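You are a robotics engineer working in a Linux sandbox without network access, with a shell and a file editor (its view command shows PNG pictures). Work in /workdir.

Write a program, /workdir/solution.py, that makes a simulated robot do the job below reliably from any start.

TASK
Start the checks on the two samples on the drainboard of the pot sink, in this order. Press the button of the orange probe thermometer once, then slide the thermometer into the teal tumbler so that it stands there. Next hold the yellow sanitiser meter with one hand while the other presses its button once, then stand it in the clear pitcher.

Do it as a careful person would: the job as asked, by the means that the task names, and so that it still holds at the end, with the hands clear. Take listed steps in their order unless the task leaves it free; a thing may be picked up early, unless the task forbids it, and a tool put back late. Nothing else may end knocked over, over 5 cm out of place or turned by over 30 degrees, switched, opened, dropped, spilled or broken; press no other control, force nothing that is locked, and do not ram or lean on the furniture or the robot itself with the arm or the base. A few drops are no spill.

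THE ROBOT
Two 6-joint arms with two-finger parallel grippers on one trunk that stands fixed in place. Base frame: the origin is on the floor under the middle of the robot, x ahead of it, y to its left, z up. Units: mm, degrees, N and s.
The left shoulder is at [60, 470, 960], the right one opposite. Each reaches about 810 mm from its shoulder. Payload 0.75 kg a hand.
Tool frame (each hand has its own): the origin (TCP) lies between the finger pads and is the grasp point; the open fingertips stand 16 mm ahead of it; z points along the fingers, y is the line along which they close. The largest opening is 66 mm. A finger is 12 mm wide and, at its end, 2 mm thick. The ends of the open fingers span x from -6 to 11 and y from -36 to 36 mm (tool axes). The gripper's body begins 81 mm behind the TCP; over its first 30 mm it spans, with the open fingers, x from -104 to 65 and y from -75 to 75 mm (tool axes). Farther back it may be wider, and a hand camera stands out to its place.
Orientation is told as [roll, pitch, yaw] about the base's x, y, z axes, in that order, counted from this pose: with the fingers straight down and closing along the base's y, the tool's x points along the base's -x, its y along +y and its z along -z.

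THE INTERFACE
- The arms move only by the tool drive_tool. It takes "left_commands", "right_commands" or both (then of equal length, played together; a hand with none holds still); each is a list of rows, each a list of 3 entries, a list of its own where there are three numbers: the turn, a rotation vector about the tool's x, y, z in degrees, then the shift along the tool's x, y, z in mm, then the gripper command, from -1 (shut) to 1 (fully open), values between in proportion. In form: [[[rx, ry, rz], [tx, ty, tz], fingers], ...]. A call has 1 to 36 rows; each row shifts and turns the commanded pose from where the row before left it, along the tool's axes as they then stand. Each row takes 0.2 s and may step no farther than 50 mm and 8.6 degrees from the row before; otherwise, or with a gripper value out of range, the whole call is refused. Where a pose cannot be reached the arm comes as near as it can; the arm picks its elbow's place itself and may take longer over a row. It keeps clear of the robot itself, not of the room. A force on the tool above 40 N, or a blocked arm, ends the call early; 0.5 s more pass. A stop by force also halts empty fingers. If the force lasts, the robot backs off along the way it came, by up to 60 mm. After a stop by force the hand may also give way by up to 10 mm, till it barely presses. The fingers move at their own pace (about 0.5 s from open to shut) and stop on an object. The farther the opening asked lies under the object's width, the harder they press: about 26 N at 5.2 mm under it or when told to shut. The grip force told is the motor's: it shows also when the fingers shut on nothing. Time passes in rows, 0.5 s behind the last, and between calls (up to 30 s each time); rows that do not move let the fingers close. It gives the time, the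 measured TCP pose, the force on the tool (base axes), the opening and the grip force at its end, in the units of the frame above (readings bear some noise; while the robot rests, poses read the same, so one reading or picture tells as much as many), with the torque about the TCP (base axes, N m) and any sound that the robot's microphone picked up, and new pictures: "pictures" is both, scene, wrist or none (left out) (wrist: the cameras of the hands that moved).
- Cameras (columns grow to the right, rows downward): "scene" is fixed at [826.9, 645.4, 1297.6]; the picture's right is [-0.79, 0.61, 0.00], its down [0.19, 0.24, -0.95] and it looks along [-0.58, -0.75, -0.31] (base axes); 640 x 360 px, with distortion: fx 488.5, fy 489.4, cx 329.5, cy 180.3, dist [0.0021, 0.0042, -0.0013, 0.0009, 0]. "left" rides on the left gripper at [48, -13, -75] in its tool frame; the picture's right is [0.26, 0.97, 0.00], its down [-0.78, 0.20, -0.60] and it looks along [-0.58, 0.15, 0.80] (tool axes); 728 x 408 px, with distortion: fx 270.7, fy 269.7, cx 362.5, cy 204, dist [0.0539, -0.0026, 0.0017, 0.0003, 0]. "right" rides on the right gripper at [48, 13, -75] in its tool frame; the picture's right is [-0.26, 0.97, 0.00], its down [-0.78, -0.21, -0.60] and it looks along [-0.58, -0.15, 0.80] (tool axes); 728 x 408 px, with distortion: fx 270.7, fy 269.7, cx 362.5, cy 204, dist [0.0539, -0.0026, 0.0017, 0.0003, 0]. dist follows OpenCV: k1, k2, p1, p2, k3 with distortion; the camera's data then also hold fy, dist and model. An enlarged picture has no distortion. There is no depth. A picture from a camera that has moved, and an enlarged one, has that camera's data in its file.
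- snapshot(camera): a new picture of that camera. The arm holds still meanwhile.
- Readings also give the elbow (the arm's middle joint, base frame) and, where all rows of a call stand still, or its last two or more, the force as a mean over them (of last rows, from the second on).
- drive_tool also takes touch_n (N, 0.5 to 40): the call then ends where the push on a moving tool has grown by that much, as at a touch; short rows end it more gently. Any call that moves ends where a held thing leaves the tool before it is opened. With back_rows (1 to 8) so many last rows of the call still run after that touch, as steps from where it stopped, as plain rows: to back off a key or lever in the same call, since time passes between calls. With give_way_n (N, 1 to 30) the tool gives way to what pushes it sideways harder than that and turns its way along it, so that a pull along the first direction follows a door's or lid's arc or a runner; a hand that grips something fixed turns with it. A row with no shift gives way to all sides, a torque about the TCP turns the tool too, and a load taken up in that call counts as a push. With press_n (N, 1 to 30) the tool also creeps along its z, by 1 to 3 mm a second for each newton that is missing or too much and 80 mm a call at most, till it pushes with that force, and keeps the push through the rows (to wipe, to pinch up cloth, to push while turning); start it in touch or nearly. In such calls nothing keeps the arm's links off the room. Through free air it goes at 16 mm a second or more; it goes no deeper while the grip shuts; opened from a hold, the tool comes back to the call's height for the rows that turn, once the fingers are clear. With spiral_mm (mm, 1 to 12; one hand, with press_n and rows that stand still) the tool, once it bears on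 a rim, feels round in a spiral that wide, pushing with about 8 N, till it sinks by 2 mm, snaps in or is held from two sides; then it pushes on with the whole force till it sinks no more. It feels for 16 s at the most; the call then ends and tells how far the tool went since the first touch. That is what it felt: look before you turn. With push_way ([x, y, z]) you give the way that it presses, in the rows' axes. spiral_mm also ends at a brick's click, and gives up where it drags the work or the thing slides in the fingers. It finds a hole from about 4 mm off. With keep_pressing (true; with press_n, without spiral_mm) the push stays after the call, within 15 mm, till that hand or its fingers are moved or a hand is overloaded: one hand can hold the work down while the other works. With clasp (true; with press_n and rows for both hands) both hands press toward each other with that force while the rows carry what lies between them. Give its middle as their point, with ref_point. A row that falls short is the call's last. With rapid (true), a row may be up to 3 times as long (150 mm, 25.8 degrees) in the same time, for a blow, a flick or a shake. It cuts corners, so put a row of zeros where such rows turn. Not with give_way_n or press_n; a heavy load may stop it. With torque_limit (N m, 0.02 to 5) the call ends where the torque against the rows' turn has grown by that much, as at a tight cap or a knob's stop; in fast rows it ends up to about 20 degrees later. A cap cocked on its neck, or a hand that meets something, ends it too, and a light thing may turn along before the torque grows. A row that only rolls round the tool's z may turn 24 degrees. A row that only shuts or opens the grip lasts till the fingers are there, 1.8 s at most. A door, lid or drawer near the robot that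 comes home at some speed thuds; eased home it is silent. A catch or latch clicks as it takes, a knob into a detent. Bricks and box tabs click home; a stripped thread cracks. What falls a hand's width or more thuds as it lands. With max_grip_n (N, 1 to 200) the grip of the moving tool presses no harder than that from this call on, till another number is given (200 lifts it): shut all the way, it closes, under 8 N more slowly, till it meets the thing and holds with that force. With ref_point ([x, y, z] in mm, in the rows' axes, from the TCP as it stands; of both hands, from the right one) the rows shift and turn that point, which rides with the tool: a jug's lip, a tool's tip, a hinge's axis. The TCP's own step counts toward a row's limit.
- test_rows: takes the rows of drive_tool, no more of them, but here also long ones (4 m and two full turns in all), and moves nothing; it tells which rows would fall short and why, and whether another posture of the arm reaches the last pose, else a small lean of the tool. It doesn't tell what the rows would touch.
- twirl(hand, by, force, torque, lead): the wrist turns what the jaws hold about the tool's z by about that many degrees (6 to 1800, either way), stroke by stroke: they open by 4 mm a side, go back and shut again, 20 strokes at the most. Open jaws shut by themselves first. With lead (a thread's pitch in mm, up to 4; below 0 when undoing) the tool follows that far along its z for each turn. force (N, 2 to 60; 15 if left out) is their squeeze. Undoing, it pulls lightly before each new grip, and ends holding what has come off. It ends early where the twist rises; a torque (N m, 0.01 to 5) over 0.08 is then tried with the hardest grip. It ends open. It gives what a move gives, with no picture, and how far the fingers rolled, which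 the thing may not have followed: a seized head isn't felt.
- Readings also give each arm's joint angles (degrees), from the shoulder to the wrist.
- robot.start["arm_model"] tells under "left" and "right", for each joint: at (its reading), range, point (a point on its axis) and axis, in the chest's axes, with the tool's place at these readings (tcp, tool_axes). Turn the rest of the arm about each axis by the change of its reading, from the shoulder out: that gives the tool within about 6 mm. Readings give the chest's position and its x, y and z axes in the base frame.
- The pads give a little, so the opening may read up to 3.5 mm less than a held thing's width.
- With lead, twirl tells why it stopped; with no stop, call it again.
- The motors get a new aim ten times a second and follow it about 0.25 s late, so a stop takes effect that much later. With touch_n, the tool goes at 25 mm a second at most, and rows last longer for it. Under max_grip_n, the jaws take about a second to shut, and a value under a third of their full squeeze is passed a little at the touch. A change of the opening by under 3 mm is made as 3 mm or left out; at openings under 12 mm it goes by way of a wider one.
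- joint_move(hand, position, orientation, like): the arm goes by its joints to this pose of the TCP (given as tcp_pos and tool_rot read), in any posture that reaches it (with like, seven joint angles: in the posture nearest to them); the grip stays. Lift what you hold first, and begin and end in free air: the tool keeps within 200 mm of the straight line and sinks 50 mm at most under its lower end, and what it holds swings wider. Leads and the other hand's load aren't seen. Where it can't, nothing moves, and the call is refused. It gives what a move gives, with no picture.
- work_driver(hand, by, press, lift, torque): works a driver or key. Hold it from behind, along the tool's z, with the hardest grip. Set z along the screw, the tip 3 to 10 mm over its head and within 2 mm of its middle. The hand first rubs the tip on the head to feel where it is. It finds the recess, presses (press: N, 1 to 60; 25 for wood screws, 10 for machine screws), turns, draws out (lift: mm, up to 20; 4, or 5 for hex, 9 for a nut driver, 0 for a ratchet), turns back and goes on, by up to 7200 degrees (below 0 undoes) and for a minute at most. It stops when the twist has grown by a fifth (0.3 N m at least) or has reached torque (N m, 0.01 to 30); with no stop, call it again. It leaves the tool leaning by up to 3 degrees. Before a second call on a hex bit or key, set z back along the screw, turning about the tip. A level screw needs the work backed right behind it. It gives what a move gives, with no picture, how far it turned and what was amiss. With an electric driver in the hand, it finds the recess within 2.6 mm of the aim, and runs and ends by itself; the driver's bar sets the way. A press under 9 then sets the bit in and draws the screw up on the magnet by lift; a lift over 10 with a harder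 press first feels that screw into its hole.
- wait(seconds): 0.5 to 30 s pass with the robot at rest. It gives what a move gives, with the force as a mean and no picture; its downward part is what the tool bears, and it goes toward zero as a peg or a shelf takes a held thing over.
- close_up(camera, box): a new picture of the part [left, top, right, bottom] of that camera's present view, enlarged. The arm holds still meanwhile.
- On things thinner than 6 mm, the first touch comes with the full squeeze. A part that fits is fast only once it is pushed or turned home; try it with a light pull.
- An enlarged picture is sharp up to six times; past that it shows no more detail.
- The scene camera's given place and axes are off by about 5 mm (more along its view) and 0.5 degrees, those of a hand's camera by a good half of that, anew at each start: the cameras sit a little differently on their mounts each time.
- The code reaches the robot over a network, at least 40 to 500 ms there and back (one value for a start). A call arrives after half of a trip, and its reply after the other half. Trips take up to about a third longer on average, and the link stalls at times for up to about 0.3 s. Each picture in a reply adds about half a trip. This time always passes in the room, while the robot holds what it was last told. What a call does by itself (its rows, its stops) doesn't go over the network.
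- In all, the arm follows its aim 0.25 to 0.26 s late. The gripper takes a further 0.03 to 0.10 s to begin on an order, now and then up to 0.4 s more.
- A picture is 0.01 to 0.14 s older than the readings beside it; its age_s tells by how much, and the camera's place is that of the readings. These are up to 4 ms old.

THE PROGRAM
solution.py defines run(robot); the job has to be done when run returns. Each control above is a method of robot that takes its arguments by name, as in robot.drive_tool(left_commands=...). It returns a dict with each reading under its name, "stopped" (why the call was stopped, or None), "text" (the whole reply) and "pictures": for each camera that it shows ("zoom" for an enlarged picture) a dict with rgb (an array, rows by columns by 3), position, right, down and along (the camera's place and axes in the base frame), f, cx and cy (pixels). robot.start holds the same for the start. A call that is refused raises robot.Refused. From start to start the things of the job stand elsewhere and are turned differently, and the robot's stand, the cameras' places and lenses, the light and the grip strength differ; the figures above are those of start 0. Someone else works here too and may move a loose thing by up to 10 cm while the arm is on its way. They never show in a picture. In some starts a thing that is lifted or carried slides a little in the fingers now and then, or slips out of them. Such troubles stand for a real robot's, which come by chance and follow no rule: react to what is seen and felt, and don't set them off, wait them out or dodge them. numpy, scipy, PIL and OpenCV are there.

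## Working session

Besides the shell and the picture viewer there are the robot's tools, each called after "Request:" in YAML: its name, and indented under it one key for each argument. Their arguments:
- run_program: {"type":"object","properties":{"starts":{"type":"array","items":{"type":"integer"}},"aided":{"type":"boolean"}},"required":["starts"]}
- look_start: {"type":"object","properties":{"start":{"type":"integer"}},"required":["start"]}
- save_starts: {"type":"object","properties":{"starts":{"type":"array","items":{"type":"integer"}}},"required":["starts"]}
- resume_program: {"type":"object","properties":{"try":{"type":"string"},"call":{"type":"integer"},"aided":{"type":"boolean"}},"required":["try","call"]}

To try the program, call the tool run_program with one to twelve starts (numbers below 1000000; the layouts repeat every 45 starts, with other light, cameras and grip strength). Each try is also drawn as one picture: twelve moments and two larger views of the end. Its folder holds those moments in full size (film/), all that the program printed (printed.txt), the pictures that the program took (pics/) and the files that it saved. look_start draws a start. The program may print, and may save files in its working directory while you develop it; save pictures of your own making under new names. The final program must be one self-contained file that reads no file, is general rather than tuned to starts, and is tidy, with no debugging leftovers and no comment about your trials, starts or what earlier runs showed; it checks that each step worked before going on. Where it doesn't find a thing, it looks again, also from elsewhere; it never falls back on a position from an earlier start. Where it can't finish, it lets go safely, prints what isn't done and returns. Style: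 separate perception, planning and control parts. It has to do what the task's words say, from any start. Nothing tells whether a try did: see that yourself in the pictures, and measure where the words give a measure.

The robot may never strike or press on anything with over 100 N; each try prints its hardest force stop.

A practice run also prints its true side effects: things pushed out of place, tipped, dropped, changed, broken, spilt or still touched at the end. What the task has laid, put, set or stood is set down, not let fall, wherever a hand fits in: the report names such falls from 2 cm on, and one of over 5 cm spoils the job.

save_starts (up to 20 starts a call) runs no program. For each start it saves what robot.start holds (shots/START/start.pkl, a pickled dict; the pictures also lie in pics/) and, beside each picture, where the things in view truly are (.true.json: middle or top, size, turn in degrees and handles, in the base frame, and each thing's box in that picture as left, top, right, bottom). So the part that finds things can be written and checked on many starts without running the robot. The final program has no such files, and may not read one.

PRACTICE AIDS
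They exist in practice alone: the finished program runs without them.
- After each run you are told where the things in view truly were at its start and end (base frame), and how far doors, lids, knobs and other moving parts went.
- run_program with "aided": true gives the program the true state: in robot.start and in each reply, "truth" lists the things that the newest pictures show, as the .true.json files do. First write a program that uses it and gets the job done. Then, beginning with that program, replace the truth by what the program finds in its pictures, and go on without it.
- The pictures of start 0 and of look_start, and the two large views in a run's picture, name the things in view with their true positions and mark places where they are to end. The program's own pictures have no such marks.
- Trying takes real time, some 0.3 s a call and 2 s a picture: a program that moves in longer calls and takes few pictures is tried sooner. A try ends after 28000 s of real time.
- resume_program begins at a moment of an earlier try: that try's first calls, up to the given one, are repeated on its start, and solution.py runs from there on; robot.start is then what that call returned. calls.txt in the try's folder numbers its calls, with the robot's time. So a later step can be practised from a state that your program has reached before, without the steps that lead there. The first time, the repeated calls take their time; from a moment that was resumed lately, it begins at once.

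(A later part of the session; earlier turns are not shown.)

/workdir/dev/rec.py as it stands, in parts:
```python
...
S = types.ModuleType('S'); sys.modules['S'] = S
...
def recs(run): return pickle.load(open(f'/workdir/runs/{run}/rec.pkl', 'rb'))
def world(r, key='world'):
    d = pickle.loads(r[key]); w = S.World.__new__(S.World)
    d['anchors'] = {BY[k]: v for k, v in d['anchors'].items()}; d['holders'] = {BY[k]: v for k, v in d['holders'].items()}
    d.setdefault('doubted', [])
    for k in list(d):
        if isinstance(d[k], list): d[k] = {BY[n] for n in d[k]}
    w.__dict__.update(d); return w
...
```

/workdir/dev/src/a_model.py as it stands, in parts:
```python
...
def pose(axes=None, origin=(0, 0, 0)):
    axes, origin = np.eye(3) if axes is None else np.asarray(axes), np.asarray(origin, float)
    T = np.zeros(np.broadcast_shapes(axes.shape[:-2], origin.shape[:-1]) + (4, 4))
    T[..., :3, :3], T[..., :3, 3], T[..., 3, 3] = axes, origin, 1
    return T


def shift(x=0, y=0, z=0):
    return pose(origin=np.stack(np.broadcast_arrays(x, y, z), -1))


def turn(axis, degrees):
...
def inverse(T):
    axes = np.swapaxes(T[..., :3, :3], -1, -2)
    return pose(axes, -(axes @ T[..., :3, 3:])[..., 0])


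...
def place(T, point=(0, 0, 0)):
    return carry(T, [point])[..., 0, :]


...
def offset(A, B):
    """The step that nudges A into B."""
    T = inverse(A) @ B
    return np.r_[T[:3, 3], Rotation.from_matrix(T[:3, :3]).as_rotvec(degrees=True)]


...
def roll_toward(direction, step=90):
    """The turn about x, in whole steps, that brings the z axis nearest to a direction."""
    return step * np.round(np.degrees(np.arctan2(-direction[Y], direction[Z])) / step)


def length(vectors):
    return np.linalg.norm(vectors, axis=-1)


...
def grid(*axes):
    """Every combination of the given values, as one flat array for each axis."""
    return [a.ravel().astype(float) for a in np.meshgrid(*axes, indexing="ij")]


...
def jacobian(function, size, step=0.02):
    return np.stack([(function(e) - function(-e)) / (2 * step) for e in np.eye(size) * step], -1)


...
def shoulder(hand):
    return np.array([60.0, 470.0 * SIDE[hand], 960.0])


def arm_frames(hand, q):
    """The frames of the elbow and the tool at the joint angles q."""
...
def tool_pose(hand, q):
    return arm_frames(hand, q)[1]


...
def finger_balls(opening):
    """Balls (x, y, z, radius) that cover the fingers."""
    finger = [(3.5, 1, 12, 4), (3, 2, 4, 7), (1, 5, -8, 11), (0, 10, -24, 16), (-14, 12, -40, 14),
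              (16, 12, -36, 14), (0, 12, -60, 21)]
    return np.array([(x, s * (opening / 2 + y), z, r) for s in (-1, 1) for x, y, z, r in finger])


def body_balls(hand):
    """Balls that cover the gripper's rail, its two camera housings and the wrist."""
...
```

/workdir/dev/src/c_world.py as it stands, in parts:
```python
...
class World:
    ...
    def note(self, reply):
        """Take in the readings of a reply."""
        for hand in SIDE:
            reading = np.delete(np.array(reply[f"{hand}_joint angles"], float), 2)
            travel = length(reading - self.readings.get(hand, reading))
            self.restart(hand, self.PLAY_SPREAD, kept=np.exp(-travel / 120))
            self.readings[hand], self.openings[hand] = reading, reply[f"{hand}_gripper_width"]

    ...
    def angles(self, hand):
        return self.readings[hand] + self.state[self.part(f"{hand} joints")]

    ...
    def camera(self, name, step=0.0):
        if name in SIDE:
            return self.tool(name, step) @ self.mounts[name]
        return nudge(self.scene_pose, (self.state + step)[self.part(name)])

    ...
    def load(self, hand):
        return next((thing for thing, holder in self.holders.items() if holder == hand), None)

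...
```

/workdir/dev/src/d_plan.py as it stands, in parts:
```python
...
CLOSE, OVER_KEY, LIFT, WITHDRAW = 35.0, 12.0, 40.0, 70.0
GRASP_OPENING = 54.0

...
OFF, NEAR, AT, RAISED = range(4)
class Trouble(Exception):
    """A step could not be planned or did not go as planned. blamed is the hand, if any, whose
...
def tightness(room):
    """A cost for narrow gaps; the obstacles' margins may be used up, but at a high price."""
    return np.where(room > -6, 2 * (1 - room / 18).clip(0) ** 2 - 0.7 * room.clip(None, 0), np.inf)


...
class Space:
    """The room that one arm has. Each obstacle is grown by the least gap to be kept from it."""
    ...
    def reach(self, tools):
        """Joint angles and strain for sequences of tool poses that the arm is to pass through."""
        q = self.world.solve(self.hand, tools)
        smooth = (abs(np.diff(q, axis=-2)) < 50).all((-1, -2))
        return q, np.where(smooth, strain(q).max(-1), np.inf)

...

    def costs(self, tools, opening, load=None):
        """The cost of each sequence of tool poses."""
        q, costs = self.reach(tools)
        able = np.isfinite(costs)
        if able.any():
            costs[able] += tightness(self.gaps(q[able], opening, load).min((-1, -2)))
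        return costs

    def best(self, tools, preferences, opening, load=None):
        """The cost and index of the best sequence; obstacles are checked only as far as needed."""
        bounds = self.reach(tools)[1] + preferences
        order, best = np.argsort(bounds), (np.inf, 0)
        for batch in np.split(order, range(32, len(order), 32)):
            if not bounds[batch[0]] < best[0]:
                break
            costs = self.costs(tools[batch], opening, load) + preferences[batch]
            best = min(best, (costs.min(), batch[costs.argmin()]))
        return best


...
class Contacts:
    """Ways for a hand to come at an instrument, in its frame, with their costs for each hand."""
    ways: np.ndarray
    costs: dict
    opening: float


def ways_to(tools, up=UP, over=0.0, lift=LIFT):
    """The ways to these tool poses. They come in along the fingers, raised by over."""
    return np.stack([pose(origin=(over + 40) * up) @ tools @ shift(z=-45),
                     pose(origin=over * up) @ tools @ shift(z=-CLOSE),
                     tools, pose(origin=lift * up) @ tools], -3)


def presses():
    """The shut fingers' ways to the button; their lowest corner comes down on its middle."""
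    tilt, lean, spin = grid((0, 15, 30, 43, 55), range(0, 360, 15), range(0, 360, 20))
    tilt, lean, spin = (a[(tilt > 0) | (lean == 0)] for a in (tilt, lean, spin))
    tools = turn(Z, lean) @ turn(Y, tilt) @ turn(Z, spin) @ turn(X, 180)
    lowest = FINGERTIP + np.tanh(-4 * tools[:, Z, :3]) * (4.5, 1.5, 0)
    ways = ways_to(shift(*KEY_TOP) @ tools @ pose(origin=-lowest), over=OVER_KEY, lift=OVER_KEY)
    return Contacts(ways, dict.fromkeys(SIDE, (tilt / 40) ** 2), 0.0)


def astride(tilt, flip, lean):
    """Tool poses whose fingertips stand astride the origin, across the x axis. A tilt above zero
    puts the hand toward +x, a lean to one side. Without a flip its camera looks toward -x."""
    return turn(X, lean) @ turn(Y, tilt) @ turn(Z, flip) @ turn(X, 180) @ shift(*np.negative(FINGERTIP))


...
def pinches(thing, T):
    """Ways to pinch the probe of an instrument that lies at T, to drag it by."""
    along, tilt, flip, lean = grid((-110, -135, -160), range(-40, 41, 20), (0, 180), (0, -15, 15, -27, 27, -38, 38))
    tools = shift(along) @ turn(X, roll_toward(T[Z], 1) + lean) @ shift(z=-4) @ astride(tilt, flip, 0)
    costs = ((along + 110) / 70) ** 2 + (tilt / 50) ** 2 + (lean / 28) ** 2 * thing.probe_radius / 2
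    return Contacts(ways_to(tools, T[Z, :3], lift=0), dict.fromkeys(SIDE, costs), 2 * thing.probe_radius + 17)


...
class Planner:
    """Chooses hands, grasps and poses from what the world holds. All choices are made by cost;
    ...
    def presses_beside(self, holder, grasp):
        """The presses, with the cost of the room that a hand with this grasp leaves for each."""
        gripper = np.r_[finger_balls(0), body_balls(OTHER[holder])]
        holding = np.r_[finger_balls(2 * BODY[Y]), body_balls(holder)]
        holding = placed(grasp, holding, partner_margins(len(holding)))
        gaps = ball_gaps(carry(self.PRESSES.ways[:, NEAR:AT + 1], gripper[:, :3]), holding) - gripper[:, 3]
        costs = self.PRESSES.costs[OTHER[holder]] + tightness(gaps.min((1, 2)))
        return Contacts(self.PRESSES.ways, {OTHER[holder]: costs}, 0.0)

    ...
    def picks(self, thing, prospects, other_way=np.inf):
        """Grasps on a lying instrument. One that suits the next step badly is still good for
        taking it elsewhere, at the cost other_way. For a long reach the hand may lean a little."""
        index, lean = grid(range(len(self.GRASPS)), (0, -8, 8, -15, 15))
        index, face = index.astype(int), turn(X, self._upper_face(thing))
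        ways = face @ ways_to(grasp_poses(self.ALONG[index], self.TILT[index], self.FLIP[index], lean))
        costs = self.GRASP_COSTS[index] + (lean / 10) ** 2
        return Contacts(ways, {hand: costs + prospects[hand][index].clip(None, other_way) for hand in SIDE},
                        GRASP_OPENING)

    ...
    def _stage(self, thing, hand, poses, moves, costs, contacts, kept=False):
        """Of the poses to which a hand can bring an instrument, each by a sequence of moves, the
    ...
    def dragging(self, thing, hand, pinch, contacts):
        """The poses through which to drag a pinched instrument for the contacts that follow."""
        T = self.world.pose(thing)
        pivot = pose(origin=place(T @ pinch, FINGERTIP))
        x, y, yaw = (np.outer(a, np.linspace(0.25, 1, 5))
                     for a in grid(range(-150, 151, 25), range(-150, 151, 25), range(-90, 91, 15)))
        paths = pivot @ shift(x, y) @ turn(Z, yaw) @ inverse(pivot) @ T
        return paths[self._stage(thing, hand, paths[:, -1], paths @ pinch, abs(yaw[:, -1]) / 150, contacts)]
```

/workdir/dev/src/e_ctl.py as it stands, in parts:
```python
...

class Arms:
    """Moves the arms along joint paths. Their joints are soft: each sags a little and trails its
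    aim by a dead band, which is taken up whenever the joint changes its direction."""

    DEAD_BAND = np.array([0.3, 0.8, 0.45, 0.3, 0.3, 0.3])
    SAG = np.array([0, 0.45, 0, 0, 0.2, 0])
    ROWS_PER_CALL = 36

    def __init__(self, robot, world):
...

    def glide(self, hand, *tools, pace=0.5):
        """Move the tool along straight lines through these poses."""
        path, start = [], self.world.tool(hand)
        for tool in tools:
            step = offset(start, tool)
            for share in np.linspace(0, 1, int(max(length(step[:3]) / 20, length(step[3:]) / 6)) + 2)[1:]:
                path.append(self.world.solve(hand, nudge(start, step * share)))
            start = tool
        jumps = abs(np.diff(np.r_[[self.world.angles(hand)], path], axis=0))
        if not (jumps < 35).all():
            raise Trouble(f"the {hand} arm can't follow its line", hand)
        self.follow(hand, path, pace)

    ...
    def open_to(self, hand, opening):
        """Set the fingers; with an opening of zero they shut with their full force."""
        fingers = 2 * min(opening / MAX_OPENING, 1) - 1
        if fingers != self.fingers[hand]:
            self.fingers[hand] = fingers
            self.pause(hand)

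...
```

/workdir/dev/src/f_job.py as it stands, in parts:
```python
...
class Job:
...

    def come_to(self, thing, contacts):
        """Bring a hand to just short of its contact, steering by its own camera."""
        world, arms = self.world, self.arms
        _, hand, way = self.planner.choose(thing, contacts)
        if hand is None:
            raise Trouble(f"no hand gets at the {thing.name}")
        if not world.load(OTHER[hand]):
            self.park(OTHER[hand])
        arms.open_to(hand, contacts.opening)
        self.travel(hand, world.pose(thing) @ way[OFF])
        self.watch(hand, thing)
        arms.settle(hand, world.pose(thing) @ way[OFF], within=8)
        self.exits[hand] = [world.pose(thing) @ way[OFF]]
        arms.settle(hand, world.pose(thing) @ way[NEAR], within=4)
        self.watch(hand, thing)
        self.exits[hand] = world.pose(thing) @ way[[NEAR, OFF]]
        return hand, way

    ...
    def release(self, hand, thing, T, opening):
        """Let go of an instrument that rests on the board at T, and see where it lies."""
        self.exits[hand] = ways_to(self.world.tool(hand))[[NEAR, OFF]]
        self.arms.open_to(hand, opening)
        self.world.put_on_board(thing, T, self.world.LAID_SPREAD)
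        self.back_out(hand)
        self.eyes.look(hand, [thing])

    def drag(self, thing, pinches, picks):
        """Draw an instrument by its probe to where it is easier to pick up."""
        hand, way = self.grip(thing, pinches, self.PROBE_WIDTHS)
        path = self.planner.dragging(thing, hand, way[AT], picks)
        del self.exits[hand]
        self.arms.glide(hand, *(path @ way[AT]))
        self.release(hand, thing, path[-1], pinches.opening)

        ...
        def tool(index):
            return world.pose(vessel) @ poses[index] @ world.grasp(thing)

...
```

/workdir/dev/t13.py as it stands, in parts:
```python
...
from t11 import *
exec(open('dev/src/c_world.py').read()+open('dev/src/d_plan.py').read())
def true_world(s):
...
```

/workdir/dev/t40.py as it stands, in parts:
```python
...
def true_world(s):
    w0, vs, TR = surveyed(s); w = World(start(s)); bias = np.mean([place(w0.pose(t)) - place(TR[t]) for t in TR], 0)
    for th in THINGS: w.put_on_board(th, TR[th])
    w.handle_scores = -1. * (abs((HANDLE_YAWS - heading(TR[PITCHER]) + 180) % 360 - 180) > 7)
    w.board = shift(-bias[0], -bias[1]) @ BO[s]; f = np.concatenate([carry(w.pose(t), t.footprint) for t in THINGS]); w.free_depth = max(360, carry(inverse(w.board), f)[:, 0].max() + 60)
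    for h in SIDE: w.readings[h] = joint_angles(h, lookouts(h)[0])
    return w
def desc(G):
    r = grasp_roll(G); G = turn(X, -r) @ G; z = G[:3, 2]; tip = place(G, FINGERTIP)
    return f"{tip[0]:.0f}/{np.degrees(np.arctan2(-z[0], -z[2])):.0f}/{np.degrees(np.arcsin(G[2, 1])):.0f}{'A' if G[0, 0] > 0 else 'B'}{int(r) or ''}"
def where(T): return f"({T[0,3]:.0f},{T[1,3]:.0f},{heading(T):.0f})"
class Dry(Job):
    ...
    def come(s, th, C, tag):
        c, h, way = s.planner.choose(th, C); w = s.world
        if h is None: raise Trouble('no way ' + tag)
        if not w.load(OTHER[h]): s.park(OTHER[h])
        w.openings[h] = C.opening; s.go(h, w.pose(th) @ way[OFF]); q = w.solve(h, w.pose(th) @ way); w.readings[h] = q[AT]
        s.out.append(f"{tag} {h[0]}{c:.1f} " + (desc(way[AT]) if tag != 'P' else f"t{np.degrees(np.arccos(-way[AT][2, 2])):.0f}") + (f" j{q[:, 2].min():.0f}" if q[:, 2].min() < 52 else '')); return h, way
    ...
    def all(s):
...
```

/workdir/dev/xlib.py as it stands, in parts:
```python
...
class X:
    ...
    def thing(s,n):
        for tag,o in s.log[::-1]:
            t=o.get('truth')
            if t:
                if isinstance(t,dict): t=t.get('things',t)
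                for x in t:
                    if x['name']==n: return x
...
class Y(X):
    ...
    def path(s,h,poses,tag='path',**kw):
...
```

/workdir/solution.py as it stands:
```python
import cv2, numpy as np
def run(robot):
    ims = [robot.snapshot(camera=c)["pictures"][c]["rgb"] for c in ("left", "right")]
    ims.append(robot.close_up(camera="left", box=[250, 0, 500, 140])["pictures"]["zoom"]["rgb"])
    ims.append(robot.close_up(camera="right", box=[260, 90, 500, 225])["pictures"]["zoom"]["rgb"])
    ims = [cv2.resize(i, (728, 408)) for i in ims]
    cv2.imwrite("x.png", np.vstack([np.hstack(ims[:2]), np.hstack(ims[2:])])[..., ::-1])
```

Request:
resume_program:
  try: "016_start17"
  call: 138

```text
start 17: the program ran to its end; ended at 233 s after 4 calls; force stops 2, the hardest at 40 N; side effects: sani meter is still touched; sani meter key is still touched; picture: runs/017_start17/film.png
truly, at the start (base frame, mm): probe thermometer on key middle [462.0, 302.0, 922.0], slid to -0.0 (shut 0.0, open 4.0); probe thermometer middle [460.0, 210.0, 904.0], turned -2.0 degrees; teal cup top [370.0, 276.0, 897.0], turned -90.0 degrees; sanitiser meter middle [380.0, 118.0, 904.0], turned 180.0 degrees; sanitiser meter on key middle [380.0, 21.0, 922.0], slid to -0.0 (shut 0.0, open 4.0); tumbler middle [370.0, 276.0, 956.0], turned -90.0 degrees; pitcher middle [357.0, -153.0, 977.0], turned 67.0 degrees
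truly, at the end (base frame, mm): probe thermometer on key middle [394.0, 275.0, 1102.0], slid to -0.0 (shut 0.0, open 4.0); probe thermometer middle [383.0, 275.0, 1009.0], turned -91.0 degrees; teal cup top [370.0, 276.0, 897.0], turned -90.0 degrees; sanitiser meter middle [381.0, 98.0, 935.0], turned 146.0 degrees; sanitiser meter on key middle [329.0, 29.0, 983.0], slid to -0.0 (shut 0.0, open 4.0); pitcher middle [357.0, -153.0, 977.0], turned 67.0 degrees; tumbler middle [370.0, 276.0, 956.0], turned -90.0 degrees
truly, parts that move: probe thermometer on key slides from 0 (shut) to 4 (open) mm: -0 at the start, -0 to 3 on the way, -0 at the end; sanitiser meter on key slides from 0 (shut) to 4 (open) mm: -0 at the start, -0 to 3.5 on the way, -0 at the end
```

View /workdir/runs/017_start17/x.png

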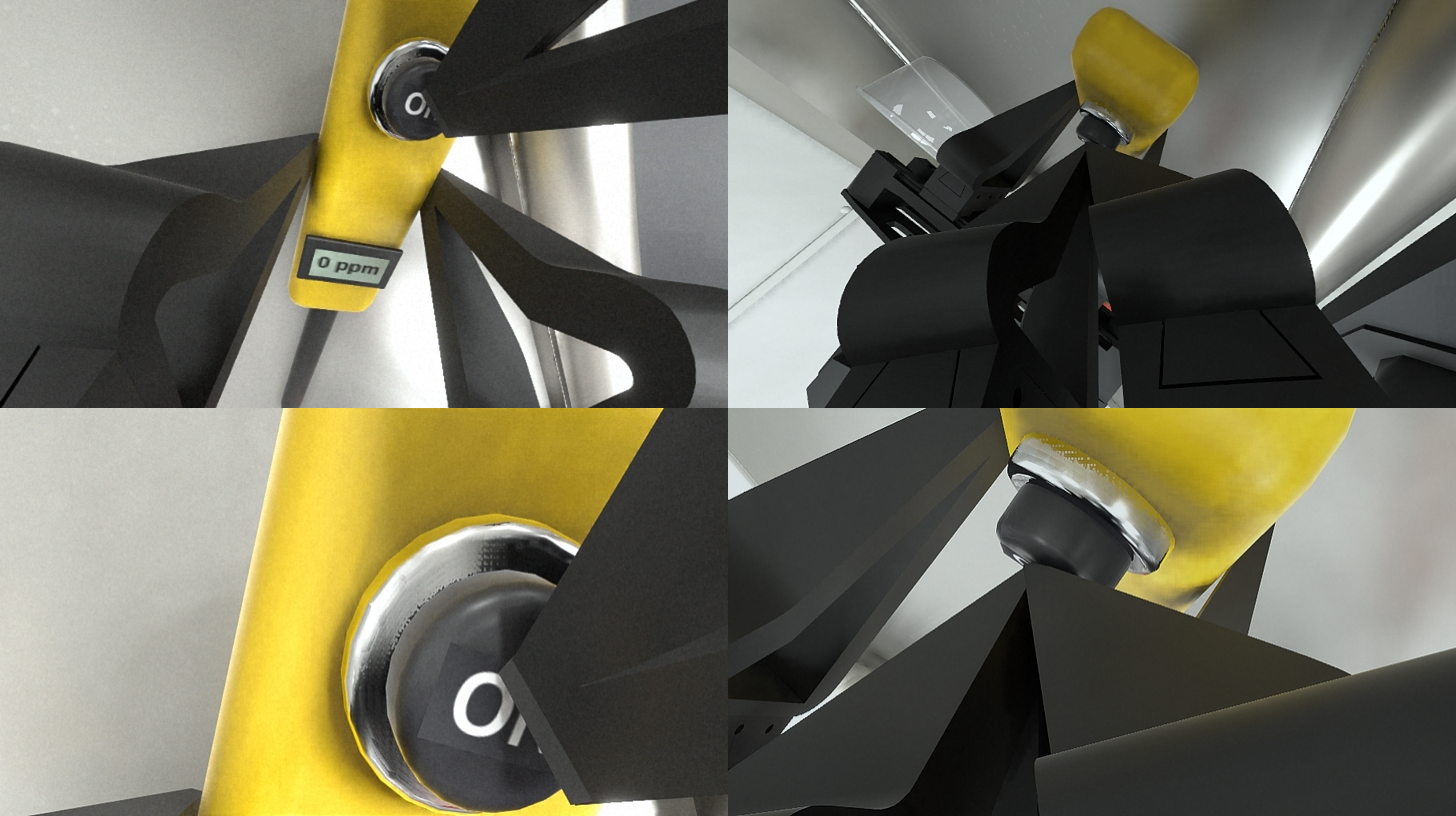

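```bash
cd /workdir/dev; python3 - <<'EOF'
from rec import *
R = recs('016_start17'); r = [r for r in R if r['n'] == 126][-1]; w = world(r, 'after')
n = (S.inverse(w.tool('right')) @ w.pose(S.METER))[:3, 2]
open('/workdir/solution.py', 'w').write(f'''
import numpy as np
N = np.array({n.round(3).tolist()})
def run(robot):
    def go(d, f, k=3):
        o = robot.drive_tool(right_commands=[[[0, 0, 0], (N * d / k).tolist(), f]] * k)
        return o
    for f in (-1 + 2 * 2 / 66, -1):
        go(0, f)
        for i in range(4):
            clicked = False; n = 0
            while not clicked and n < 22:
                o = go(-2, f, 1); n += 1; clicked = 'click' in str(o.get('heard'))
            p0 = np.array(o['right_tcp_pos']); l0 = np.array(o['left_tcp_pos'])
            o = go(2 * n + 12, f, 6); print(round(f, 2), n, clicked, o['right_gripper_width'], 'moved', (np.array(o['right_tcp_pos']) - p0).round(), 'left', (np.array(o['left_tcp_pos']) - l0).round(), str(o['stopped'])[:20])
            if o['stopped']: go(0, -0.7); go(15, -0.7); go(0, f)
            else: go(-12, f)
''')
EOF
```

```text
(no output)
```

Request:
resume_program:
  try: "016_start17"
  call: 127

```text
start 17: the program ran to its end; ended at 345 s after 132 calls; force stops 0; side effects: sani meter is still touched; picture: runs/018_start17/film.png
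truly, at the start (base frame, mm): probe thermometer on key middle [462.0, 302.0, 922.0], slid to -0.0 (shut 0.0, open 4.0); probe thermometer middle [460.0, 210.0, 904.0], turned -2.0 degrees; teal cup top [370.0, 276.0, 897.0], turned -90.0 degrees; sanitiser meter middle [380.0, 118.0, 904.0], turned 180.0 degrees; sanitiser meter on key middle [380.0, 21.0, 922.0], slid to -0.0 (shut 0.0, open 4.0); tumbler middle [370.0, 276.0, 956.0], turned -90.0 degrees; pitcher middle [357.0, -153.0, 977.0], turned 67.0 degrees
truly, at the end (base frame, mm): probe thermometer on key middle [394.0, 275.0, 1102.0], slid to -0.0 (shut 0.0, open 4.0); probe thermometer middle [383.0, 275.0, 1009.0], turned -91.0 degrees; teal cup top [370.0, 276.0, 897.0], turned -90.0 degrees; sanitiser meter middle [394.0, 112.0, 948.0], turned 151.0 degrees; sanitiser meter on key middle [347.0, 28.0, 965.0], slid to -0.0 (shut 0.0, open 4.0); pitcher middle [357.0, -153.0, 977.0], turned 67.0 degrees; tumbler middle [370.0, 276.0, 956.0], turned -90.0 degrees
truly, parts that move: probe thermometer on key slides from 0 (shut) to 4 (open) mm: -0 at the start, -0 to 3 on the way, -0 at the end; sanitiser meter on key slides from 0 (shut) to 4 (open) mm: -0 at the start, -0 to 3.3 on the way, -0 at the end
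-0.94 12 True 2.0 moved [-1. -2.  5.] left [-0. -0. -0.] None
-0.94 13 True 2.0 moved [-1. -2.  6.] left [-1. -1. -0.] None
-0.94 14 True 2.0 moved [-1. -2.  8.] left [-1. -0. -0.] None
-0.94 14 True 2.0 moved [-1. -2.  6.] left [-1. -0. -0.] None
-1 15 True 0.0 moved [-1. -2. 11.] left [-0. -0. -0.] None
-1 15 True 0.0 moved [-1. -4. 11.] left [-0. -0. -0.] None
-1 15 True 0.0 moved [-1. -2. 10.] left [-0. -0. -0.] None
-1 16 True 0.0 moved [-1. -1. 11.] left [-1. -0. -0.] None
```

```bash
cd /workdir/dev; cat > t46.py <<'EOF'
from rec import *
from scipy.optimize import minimize
np.set_printoptions(precision=2, suppress=True, linewidth=200)
SEQ = []
for f in sorted(glob.glob('/workdir/runs/*/drv.pkl')):
    D = pickle.load(open(f, 'rb'))
    for h in S.SIDE:
        seq = []
        for e in D:
            if e['hand'] != h: continue
            if not e['ok'] or abs(e['aims'][-1] - e['q1']).max() > 4.5: break
            el, tool = S.arm_frames(h, e['q1']); sh = S.shoulder(h); w = S.place(tool, (0, 0, -200)); u = (w - sh)[:2] / np.linalg.norm((w - sh)[:2]); r = lambda p: (p - sh)[:2] @ u
            e['r'] = r(S.place(el)), r(w), r(S.place(tool, (0, 0, -110))); seq.append(e)
            e['J'] = S.jacobian(lambda d: S.place(S.tool_pose(h, e['q1'] + d), S.FINGERTIP), 6)
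            A = np.r_[[e['aim0']], e['aims']]; e['A'] = A[np.unique(np.linspace(0, len(A) - 1, 8).astype(int))]
        if len(seq) > 15: SEQ.append(seq)
print(len(SEQ), sum(map(len, SEQ)))
def evaluate(p, show=False):
    h0, hg, s2, s3, s5, k, kb, h3, h1, hw = p; errs = []
    for seq in SEQ:
        bias, more, last = np.zeros(6), np.zeros(6), np.zeros(6)
        for i, e in enumerate(seq):
            re, rw, rh = e['r']; g = (re + rh) / 700
            H = np.array([h1, h0 + hg * g, h3, hw, hw, hw]) + more; sag = np.array([0, s2 * g, s3 * (rh - re) / 500, 0, s5 * (rh - rw) / 100, 0])
            dq = e['q1'] - e['q0']; c = e['aims'][-1] - bias + sag; q = e['q0']
            for a in e['A'][1:]: q = np.clip(q, a - bias + sag - H, a - bias + sag + H)
            if len(e['aims']) < 8 and i > 3 and abs(e['aims'][-1] - e['aim0']).max() > 0: errs.append(e['J'] @ (q - e['q1']))
            way = np.where(abs(c - q) > H - 1e-6, np.sign(c - q), np.where(abs(dq) > 0.3, np.sign(dq), 0))
            inn = (c - e['q1'] - way * H) * abs(way); rev = (way * last < 0) * (len(e['aims']) < 14)
            bias += (k if len(e['aims']) < 14 else 1) * inn * (1 - 0.5 * rev * (kb > 0) * np.array([0, 1, 0, 0, 0, 0])); more[1] += kb * rev[1] * inn[1] * way[1]; last = np.where(way != 0, way, last)
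    n = np.linalg.norm(errs, axis=1)
    if show: print(np.array(p), 'mean %.2f' % n.mean(), 'p90 %.1f' % np.percentile(n, 90), len(n), np.std(errs, 0))
    return np.minimum(n, 10).mean()
evaluate([0.8, 0, 0, 0, 0, 1, 0, .45, .3, .3], 1)
evaluate([0.6, .62, 1.3, .45, .1, 1, 0, .45, .15, .17], 1)
evaluate([0.6, .62, 1.3, .45, .1, .6, 0, .45, .15, .17], 1)
evaluate([0.6, .62, 1.3, .45, .1, .6, .25, .45, .15, .17], 1)
r = minimize(evaluate, [0.6, .62, 1.3, .45, .1, .5, .15, .45, .15, .17], method='Powell', options=dict(maxfev=250, xtol=0.02)); evaluate(r.x, 1)
x = r.x.copy(); x[6] = 0; evaluate(x, 1)
EOF
timeout 550 python3 t46.py
```

```text
31 1325
[0.8  0.   0.   0.   0.   1.   0.   0.45 0.3  0.3 ] mean 4.01 p90 8.1 697 [1.77 1.76 4.44]
[0.6  0.62 1.3  0.45 0.1  1.   0.   0.45 0.15 0.17] mean 2.42 p90 4.4 697 [1.4  1.23 2.56]
[0.6  0.62 1.3  0.45 0.1  0.6  0.   0.45 0.15 0.17] mean 2.27 p90 4.3 697 [1.34 1.16 2.47]
[0.6  0.62 1.3  0.45 0.1  0.6  0.25 0.45 0.15 0.17] mean 2.34 p90 4.5 697 [1.31 1.13 2.62]
[ 0.57  0.64  0.69 -0.04 -0.51  0.49  0.14  0.43  0.16  0.18] mean 2.27 p90 4.4 697 [1.28 1.12 2.54]
[ 0.57  0.64  0.69 -0.04 -0.51  0.49  0.    0.43  0.16  0.18] mean 2.24 p90 4.1 697 [1.32 1.15 2.5 ]
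```

```bash
cd /workdir/dev; grep -B7 -A6 "TROUBLE the right arm" ../runs/016_start9/dev.txt | grep -v "see scene\|park\|travel\|locate\|settled" | cut -c1-150
```

```text
[63 111]   drive r 4 [ 493.7 -211.5  909.5] q [ 31  34  69  -1  79 -93] F 7 w 54.3   
[64 112]   drive r 1 [ 493.9 -211.7  908.9] q [ 31  34  69  -1  78 -93] F 20 w 54.3   
[65 113]   drive r 1 [ 492.5 -211.9  909.1] q [ 31  34  70  -1  78 -93] F 23 w 54.6   
[66 114]   drive r 1 [ 489.8 -210.9  909.8] q [ 31  34  69   0  79 -93] F 9 w 54.3   
[67 115]   drive r 2 [ 489.7 -208.8  912.3] q [ 31  34  69   0  79 -93] F 10 w 37.2   
[68 117]   drive r 6 [ 491.5 -209.8  947. ] q [ 31  32  64  -1  85 -93] F 5 w 0.0  stopped in row 6 (right hand): the held thing left the tool; the co
[68 117] TROUBLE the right arm stopped: stopped in row 6 (right hand): the held thing left the tool; the commanded pose is now the measured one
[68 117] next_step
[69 118]   drive r 2 [ 491.5 -209.8  946.9] q [ 31  32  64  -1  85 -93] F 4 w 0.0   
[70 120]   drive r 8 [ 491.6 -209.5 1006.7] q [ 31  32  53  -1  96 -93] F 25 w 0.0   
--
[153 286]   drive r 2 [ 353.6 -106.3  911.1] q [ 48  22  90   7  63 -44] F 20 w 37.2   
[154 288]   drive r 6 [ 354.6 -108.5  948.5] q [ 48  20  85   6  70 -43] F 11 w 37.2   
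[155 288]   see right meter True  (q0.87 d[ 0 -1  1  0  0  0] ok) err [ 1.   0.9 -0.5] [ 1.4  1.1 -0.1] held tip[10.5  0.  -8.7] b10 s0 w-0 A
[156 290]   drive r 36 [ 352.9 -118.   972.5] q [ 47  16  86   8  72 -37] F 4 w 0.0  stopped in row 6 (right hand): the held thing left the tool; the 
[156 290] TROUBLE the right arm stopped: stopped in row 6 (right hand): the held thing left the tool; the commanded pose is now the measured one
[156 290] next_step
[157 292]   drive r 2 [ 352.9 -118.   972.4] q [ 47  16  86   8  72 -37] F 4 w 0.0   
[158 294]   drive r 8 [ 354.9 -130.1 1025.3] q [ 46  14  79   8  82 -37] F 8 w 0.0   
```

```bash
cd /workdir/dev; python3 - <<'EOF'
s=open('src/e_ctl.py').read()
a=s.index('class Arms:'); b=s.index('    def glide(')
s=s[:a]+'''def lead(hand, q, play):
    """How far the joints' aims have to lie from the angles q. A soft joint sags under the arm's
    weight and trails its aim by a dead band; play is the way that it last went, -1 or 1."""
    elbow, tool = arm_frames(hand, q)
    outward = turn(Z, -SIDE[hand] * q[..., 0])[..., :3, X]
    weight = (outward * (place(elbow) + place(tool, (0, 0, -110)) - 2 * shoulder(hand))).sum(-1) / 700
    at_shoulder = np.multiply.outer(weight, (0, 1, 0, 0, 0, 0))
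    return play * ((0.16, 0.6, 0.44, 0.18, 0.18, 0.18) + 0.62 * at_shoulder) - 1.2 * at_shoulder


class Arms:
    """Moves the arms along joint paths, and learns the drift between their aims and readings."""

    LEAST_REVERSAL = np.array([0.05, 0.2, 0.1, 0.1, 0.1, 0.1])
    ROWS_PER_CALL = 36

    def __init__(self, robot, world):
        self.robot, self.world = robot, world
        self.plays = {hand: np.zeros(6) for hand in SIDE}
        self.drifts = {hand: np.zeros(6) for hand in SIDE}
        self.aims = {hand: self._aims_for(hand, world.angles(hand)) for hand in SIDE}
        self.fingers = dict.fromkeys(SIDE, 1.0)
        self.clicks = 0

    def _aims_for(self, hand, q):
        readings = q - self.world.angles(hand) + self.world.readings[hand]
        return readings + lead(hand, readings, self.plays[hand]) + self.drifts[hand]

    def _drive(self, hand, aims):
        """Send one row for each set of joint angles."""
        for first in range(0, len(aims), self.ROWS_PER_CALL):
            batch = aims[first:first + self.ROWS_PER_CALL]
            poses = tool_pose(hand, np.r_[[self.aims[hand]], batch])
            steps = [offset(a, b).tolist() for a, b in zip(poses, poses[1:])]
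            rows = [[step[3:], step[:3], self.fingers[hand]] for step in steps]
            try:
                reply = self.robot.drive_tool(**{f"{hand}_commands": rows})
            except self.robot.Refused as refusal:
                raise Trouble(f"the {hand} arm refused a move: {refusal}", hand) from refusal
            self.world.note(reply)
            self.aims[hand] = batch[-1]
            self.clicks += "click" in str(reply.get("heard"))
            stop = reply["stopped"] or next((key for key in reply if "out of reach" in key), None)
            if stop:
                self.aims[hand] = self.world.readings[hand]
                self.plays[hand], self.drifts[hand] = np.array([0.0, 1, 0, 0, 0, 0]), np.zeros(6)
                raise Trouble(f"the {hand} arm stopped: {stop}", None if "left the tool" in stop else hand)

    def follow(self, hand, path, pace=1.0, eased=False):
        """Pass through these joint angles; at a pace of 1 a row is 25 mm or 5 degrees long."""
        q, aims = self.world.angles(hand), []
        for goal in path:
            way, play = np.sign(goal - q), self.plays[hand]
            moves = (way == play) | (abs(goal - q) > self.LEAST_REVERSAL)
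            goal, self.plays[hand] = np.where(moves, goal, q), np.where(moves, way, play)
            poses = tool_pose(hand, np.linspace(q, goal, 11))
            speeds = (length(np.diff(place(poses), axis=0)).max() * 10 / 25, abs(goal - q).max() / 6,
                      max(length(offset(a, b)[3:]) for a, b in zip(poses, poses[1:])) * 10 / 5)
            share = np.linspace(0, 1, int(max(speeds) / pace * (1.4 if eased else 1)) + 2)
            share -= eased * 0.6 * np.sin(2 * np.pi * share) / (2 * np.pi)
            takes_up_play = (self.plays[hand] != play)[1:3].any() or not aims
            aims.extend(self._aims_for(hand, q + np.outer(share, goal - q))[0 if takes_up_play else 1:])
            q = goal
        self._drive(hand, np.array(aims))
        self.drifts[hand] += 0.6 * (self.aims[hand] - self._aims_for(hand, self.world.angles(hand)))

'''+s[b:]
open('src/e_ctl.py','w').write(s)

s=open('src/d_plan.py').read()
s=s.replace('''    def costs(self, tools, opening, load=None):
        """The cost of each sequence of tool poses."""
        q, costs = self.reach(tools)
        able = np.isfinite(costs)
        if able.any():
            costs[able] += tightness(self.gaps(q[able], opening, load).min((-1, -2)))
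        return costs
''','''    def costs(self, tools, openings, load=None):
        """The cost of each sequence of tool poses, with one opening for all poses or for each."""
        q, costs = self.reach(tools)
        able = np.isfinite(costs)
        if able.any():
            gaps = [self.gaps(q[able, k], opening, load).min(-1)
                    for k, opening in enumerate(np.broadcast_to(openings, q.shape[1]))]
            costs[able] += tightness(np.min(gaps, 0))
        return costs
''')
s=s.replace("def best(self, tools, preferences, opening, load=None):","def best(self, tools, preferences, openings, load=None):").replace("self.costs(tools[batch], opening, load)","self.costs(tools[batch], openings, load)")
s=s.replace('''    """Ways for a hand to come at an instrument, in its frame, with their costs for each hand."""
    ways: np.ndarray
    costs: dict
    opening: float
''','''    """Ways for a hand to come at an instrument, in its frame, with their costs for each hand
    and the fingers' opening at each of their poses."""
    ways: np.ndarray
    costs: dict
    openings: tuple
''')
s=s.replace('''    lowest = FINGERTIP + np.tanh(-4 * tools[:, Z, :3]) * (4.5, 1.5, 0)
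    ways = ways_to(shift(*KEY_TOP) @ tools @ pose(origin=-lowest), over=OVER_KEY, lift=OVER_KEY)
    return Contacts(ways, dict.fromkeys(SIDE, (tilt / 40) ** 2), 0.0)''','''    lowest = FINGERTIP + np.tanh(-4 * tools[:, Z, :3]) * (4.5, 2.5, 0)
    ways = ways_to(shift(*KEY_TOP) @ tools @ pose(origin=-lowest), over=OVER_KEY, lift=OVER_KEY)
    return Contacts(ways, dict.fromkeys(SIDE, (tilt / 40) ** 2 + (tools[:, Z, Y] / 0.7) ** 4), (PRESS_OPENING,) * 4)''')
s=s.replace('''"""The shut fingers' ways to the button; their lowest corner comes down on its middle."""''','''"""The fingers' ways to the button; their lowest corner comes down on its middle."""''')
s=s.replace("GRASP_OPENING = 54.0","GRASP_OPENING, PRESS_OPENING = 54.0, 2.0")
s=s.replace('''    """Ways to pinch the probe of an instrument that lies at T, to drag it by."""
    along, tilt, flip, lean = grid((-110, -135, -160), range(-40, 41, 20), (0, 180), (0, -15, 15, -27, 27, -38, 38))
    tools = shift(along) @ turn(X, roll_toward(T[Z], 1) + lean) @ shift(z=-4) @ astride(tilt, flip, 0)
    costs = ((along + 110) / 70) ** 2 + (tilt / 50) ** 2 + (lean / 28) ** 2 * thing.probe_radius / 2
    return Contacts(ways_to(tools, T[Z, :3], lift=0), dict.fromkeys(SIDE, costs), 2 * thing.probe_radius + 17)''','''    """Ways to pinch the probe of an instrument that lies at T, to drag it by. The hand's camera
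    looks toward its body, through fingers that narrow only at the end."""
    along, tilt, lean = grid((-110, -135, -160), range(-40, 41, 10), (0, -15, 15, -27, 27, -38, 38))
    tools = shift(along) @ turn(X, roll_toward(T[Z], 1) + lean) @ shift(z=-4) @ astride(tilt, 180, 0)
    costs = ((along + 110) / 70) ** 2 + (tilt / 50) ** 2 + (lean / 28) ** 2 * thing.probe_radius / 2
    openings = np.repeat((GRASP_OPENING, 2 * thing.probe_radius + 17), 2)
    return Contacts(ways_to(tools, T[Z, :3], lift=0), dict.fromkeys(SIDE, costs), tuple(openings))''')
s=s.replace("gripper = np.r_[finger_balls(0), body_balls(OTHER[holder])]","gripper = np.r_[finger_balls(PRESS_OPENING), body_balls(OTHER[holder])]")
s=s.replace("return Contacts(self.PRESSES.ways, {OTHER[holder]: costs}, 0.0)","return Contacts(self.PRESSES.ways, {OTHER[holder]: costs}, self.PRESSES.openings)")
s=s.replace('''for hand in SIDE},
                        GRASP_OPENING)''','''for hand in SIDE},
                        (GRASP_OPENING,) * 4)''')
s=s.replace("contacts.opening)","contacts.openings)")
s=s.replace('''        return paths[self._stage(thing, hand, paths[:, -1], paths @ pinch, abs(yaw[:, -1]) / 150, contacts)]''','''        moves = np.concatenate([paths[:, :-1] @ pinch, ways_to(paths[:, -1] @ pinch)[:, (OFF, AT)]], 1)
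        return paths[self._stage(thing, hand, paths[:, -1], moves, abs(yaw[:, -1]) / 150, contacts)]''')
open('src/d_plan.py','w').write(s)

s=open('src/f_job.py').read()
s=s.replace('''    def come_to(self, thing, contacts):
        """Bring a hand to just short of its contact, steering by its own camera."""''','''    def come_to(self, thing, contacts):
        """Bring a hand to just short of its contact, steering by its own camera."""''')
s=s.replace("arms.open_to(hand, contacts.opening)","arms.open_to(hand, contacts.openings[OFF])")
s=s.replace("""        self.exits[hand] = world.pose(thing) @ way[[NEAR, OFF]]
        return hand, way""","""        arms.open_to(hand, contacts.openings[AT])
        self.exits[hand] = world.pose(thing) @ way[[NEAR, OFF]]
        return hand, way""")
s=s.replace("self.release(hand, thing, path[-1], pinches.opening)","self.release(hand, thing, path[-1], pinches.openings[AT])")
open('src/f_job.py','w').write(s)
s=open('t40.py').read()
s=s.replace("C.opening;","C.openings[0];")
open('t40.py','w').write(s)
EOF
cat > t47.py <<'EOF'
from t40 import *
orig = Planner._stage
def st(self, thing, hand, poses, moves, costs, contacts, kept=False):
    try: return orig(self, thing, hand, poses, moves, costs, contacts, kept)
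    except Trouble:
        w = self.world; sp = Space(w, hand, thing); print('finite reach', np.isfinite(sp.reach(moves)[1]).sum(), 'of', len(moves), 'contacts', {n: np.sort(c)[[0, 10, 39]] for n, c in contacts.costs.items()})
        for n, c in contacts.costs.items(): print(n, [desc(contacts.ways[i][AT]) for i in np.argsort(c)[:40:3]])
        print('things', {t.name: where(w.pose(t)) for t in THINGS}, 'board', where(w.board)); raise
Planner._stage = st
for s in map(int, sys.argv[1:]):
    d = Dry(true_world(s))
    try: d.all()
    except Trouble as e: d.out.append('FAIL ' + str(e))
    print(s, *filter(None, d.out))
EOF
python3 t47.py 3 12 26 | cut -c1-300
```

```text
Traceback (most recent call last):
  File "/workdir/dev/t47.py", line 11, in <module>
    d = Dry(true_world(s))
            ~~~~~~~~~~^^^
  File "/workdir/dev/t40.py", line 7, in true_world
    w0, vs, TR = surveyed(s); w = World(start(s)); bias = np.mean([place(w0.pose(t)) - place(TR[t]) for t in TR], 0)
                 ~~~~~~~~^^^
  File "/workdir/dev/rec.py", line 32, in surveyed
    d = _D[s]; w = world(d); vs = {c: S.View(p, w.camera(c)) for c, p in d['pics'].items()}
                   ~~~~~^^^
  File "/workdir/dev/rec.py", line 13, in world
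    if isinstance(d[k], list): d[k] = {BY[n] for n in d[k]}
                                       ~~^^^
TypeError: unhashable type: 'numpy.ndarray'
```

```bash
cd /workdir/dev; sed -i "s/if isinstance(d\[k\], list): d/if isinstance(d[k], list) and all(isinstance(n, str) for n in d[k]): d/" rec.py; python3 t47.py 3 12 26 | cut -c1-300
```

```text
finite reach 1172 of 3672 contacts {'left': array([inf, inf, inf]), 'right': array([2.5, 3.3, 5.4])}
left ['-42/-50/0A', '-42/-51/15A', '-42/-50/-8B', '-42/-51/15B', '-42/-40/-8A', '-42/-40/0B', '-42/-41/-15B', '-42/-30/8A', '-42/-31/-15A', '-42/-30/8B', '-42/-20/0A', '-42/-21/15A', '-42/-20/-8B', '-42/-21/15B']
right ['28/10/0B', '44/-0/0B', '28/10/8B', '44/-0/8A', '44/-0/8B', '10/-0/-8A', '10/10/8B', '28/-0/8B', '44/-10/8A', '28/10/15B', '44/-0/15A', '44/-0/-15B', '10/-0/-15A', '10/10/0A']
things {'tumbler': '(478,251,0)', 'thermometer': '(502,265,30)', 'meter': '(453,52,-56)', 'pitcher': '(609,-138,0)'} board (185,182,44)
3 P l1.4 t43 DRAG l1.9 -110/11/-27B j46 >(544,126,82)7.2 G l4.3 -8/20/8A j48 ~2 I0.2 | G l6.0 10/-30/-8B M(453,52,-56)z55 P r2.2 t55 FAIL the left hand finds no place for the meter
finite reach 1075 of 3672 contacts {'left': array([inf, inf, inf]), 'right': array([0.9, 1.6, 2.5])}
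left ['-42/-50/0A', '-42/-51/15A', '-42/-50/-8B', '-42/-51/15B', '-42/-40/-8A', '-42/-40/0B', '-42/-41/-15B', '-42/-30/8A', '-42/-31/-15A', '-42/-30/8B', '-42/-20/0A', '-42/-21/15A', '-42/-20/-8B', '-42/-21/15B']
right ['10/20/0A', '10/30/0A', '10/20/-8A', '28/20/-8A', '10/10/-8A', '28/10/0B', '28/20/0B', '44/30/0A', '28/30/8A', '44/20/-8A', '44/-0/0B', '10/50/0A', '10/10/0B', '28/10/8B']
things {'tumbler': '(338,231,0)', 'thermometer': '(331,204,-105)', 'meter': '(415,9,120)', 'pitcher': '(333,-180,0)'} board (253,288,0)
12 P l1.3 t43 G l3.1 -8/-30/0B LAY(445,69,-75)1.6 G l0.9 10/-10/0A j50 ~2 I0.4 | ~2 G r3.5 10/-30/8A ~2 M(415,9,120)z55 ~2 P l1.6 t43 ~2 FAIL the right hand finds no place for the meter
finite reach 724 of 3672 contacts {'left': array([inf, inf, inf]), 'right': array([1. , 2.3, 3.1])}
left ['-42/-50/0A', '-42/-51/15A', '-42/-50/-8B', '-42/-51/15B', '-42/-40/-8A', '-42/-40/0B', '-42/-41/-15B', '-42/-30/8A', '-42/-31/-15A', '-42/-30/8B', '-42/-20/0A', '-42/-21/15A', '-42/-20/-8B', '-42/-21/15B']
right ['10/10/0A', '10/10/8A', '44/-0/0A', '28/10/-8A', '10/-0/0A', '10/20/-8A', '44/-0/-8A', '10/10/0B', '44/10/0B', '44/-10/0A', '28/-0/8B', '10/-0/8A', '28/-0/-8A', '10/10/8B']
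things {'tumbler': '(424,343,0)', 'thermometer': '(424,315,-90)', 'meter': '(458,56,-120)', 'pitcher': '(549,-114,0)'} board (355,391,0)
26 P l0.3 t15 G l0.7 -8/-0/0A j48 ~2 I0.5 | ~2 ~2 G l4.3 10/-20/8A M(458,56,-120)z55 P r1.6 t43 FAIL the left hand finds no place for the meter
```

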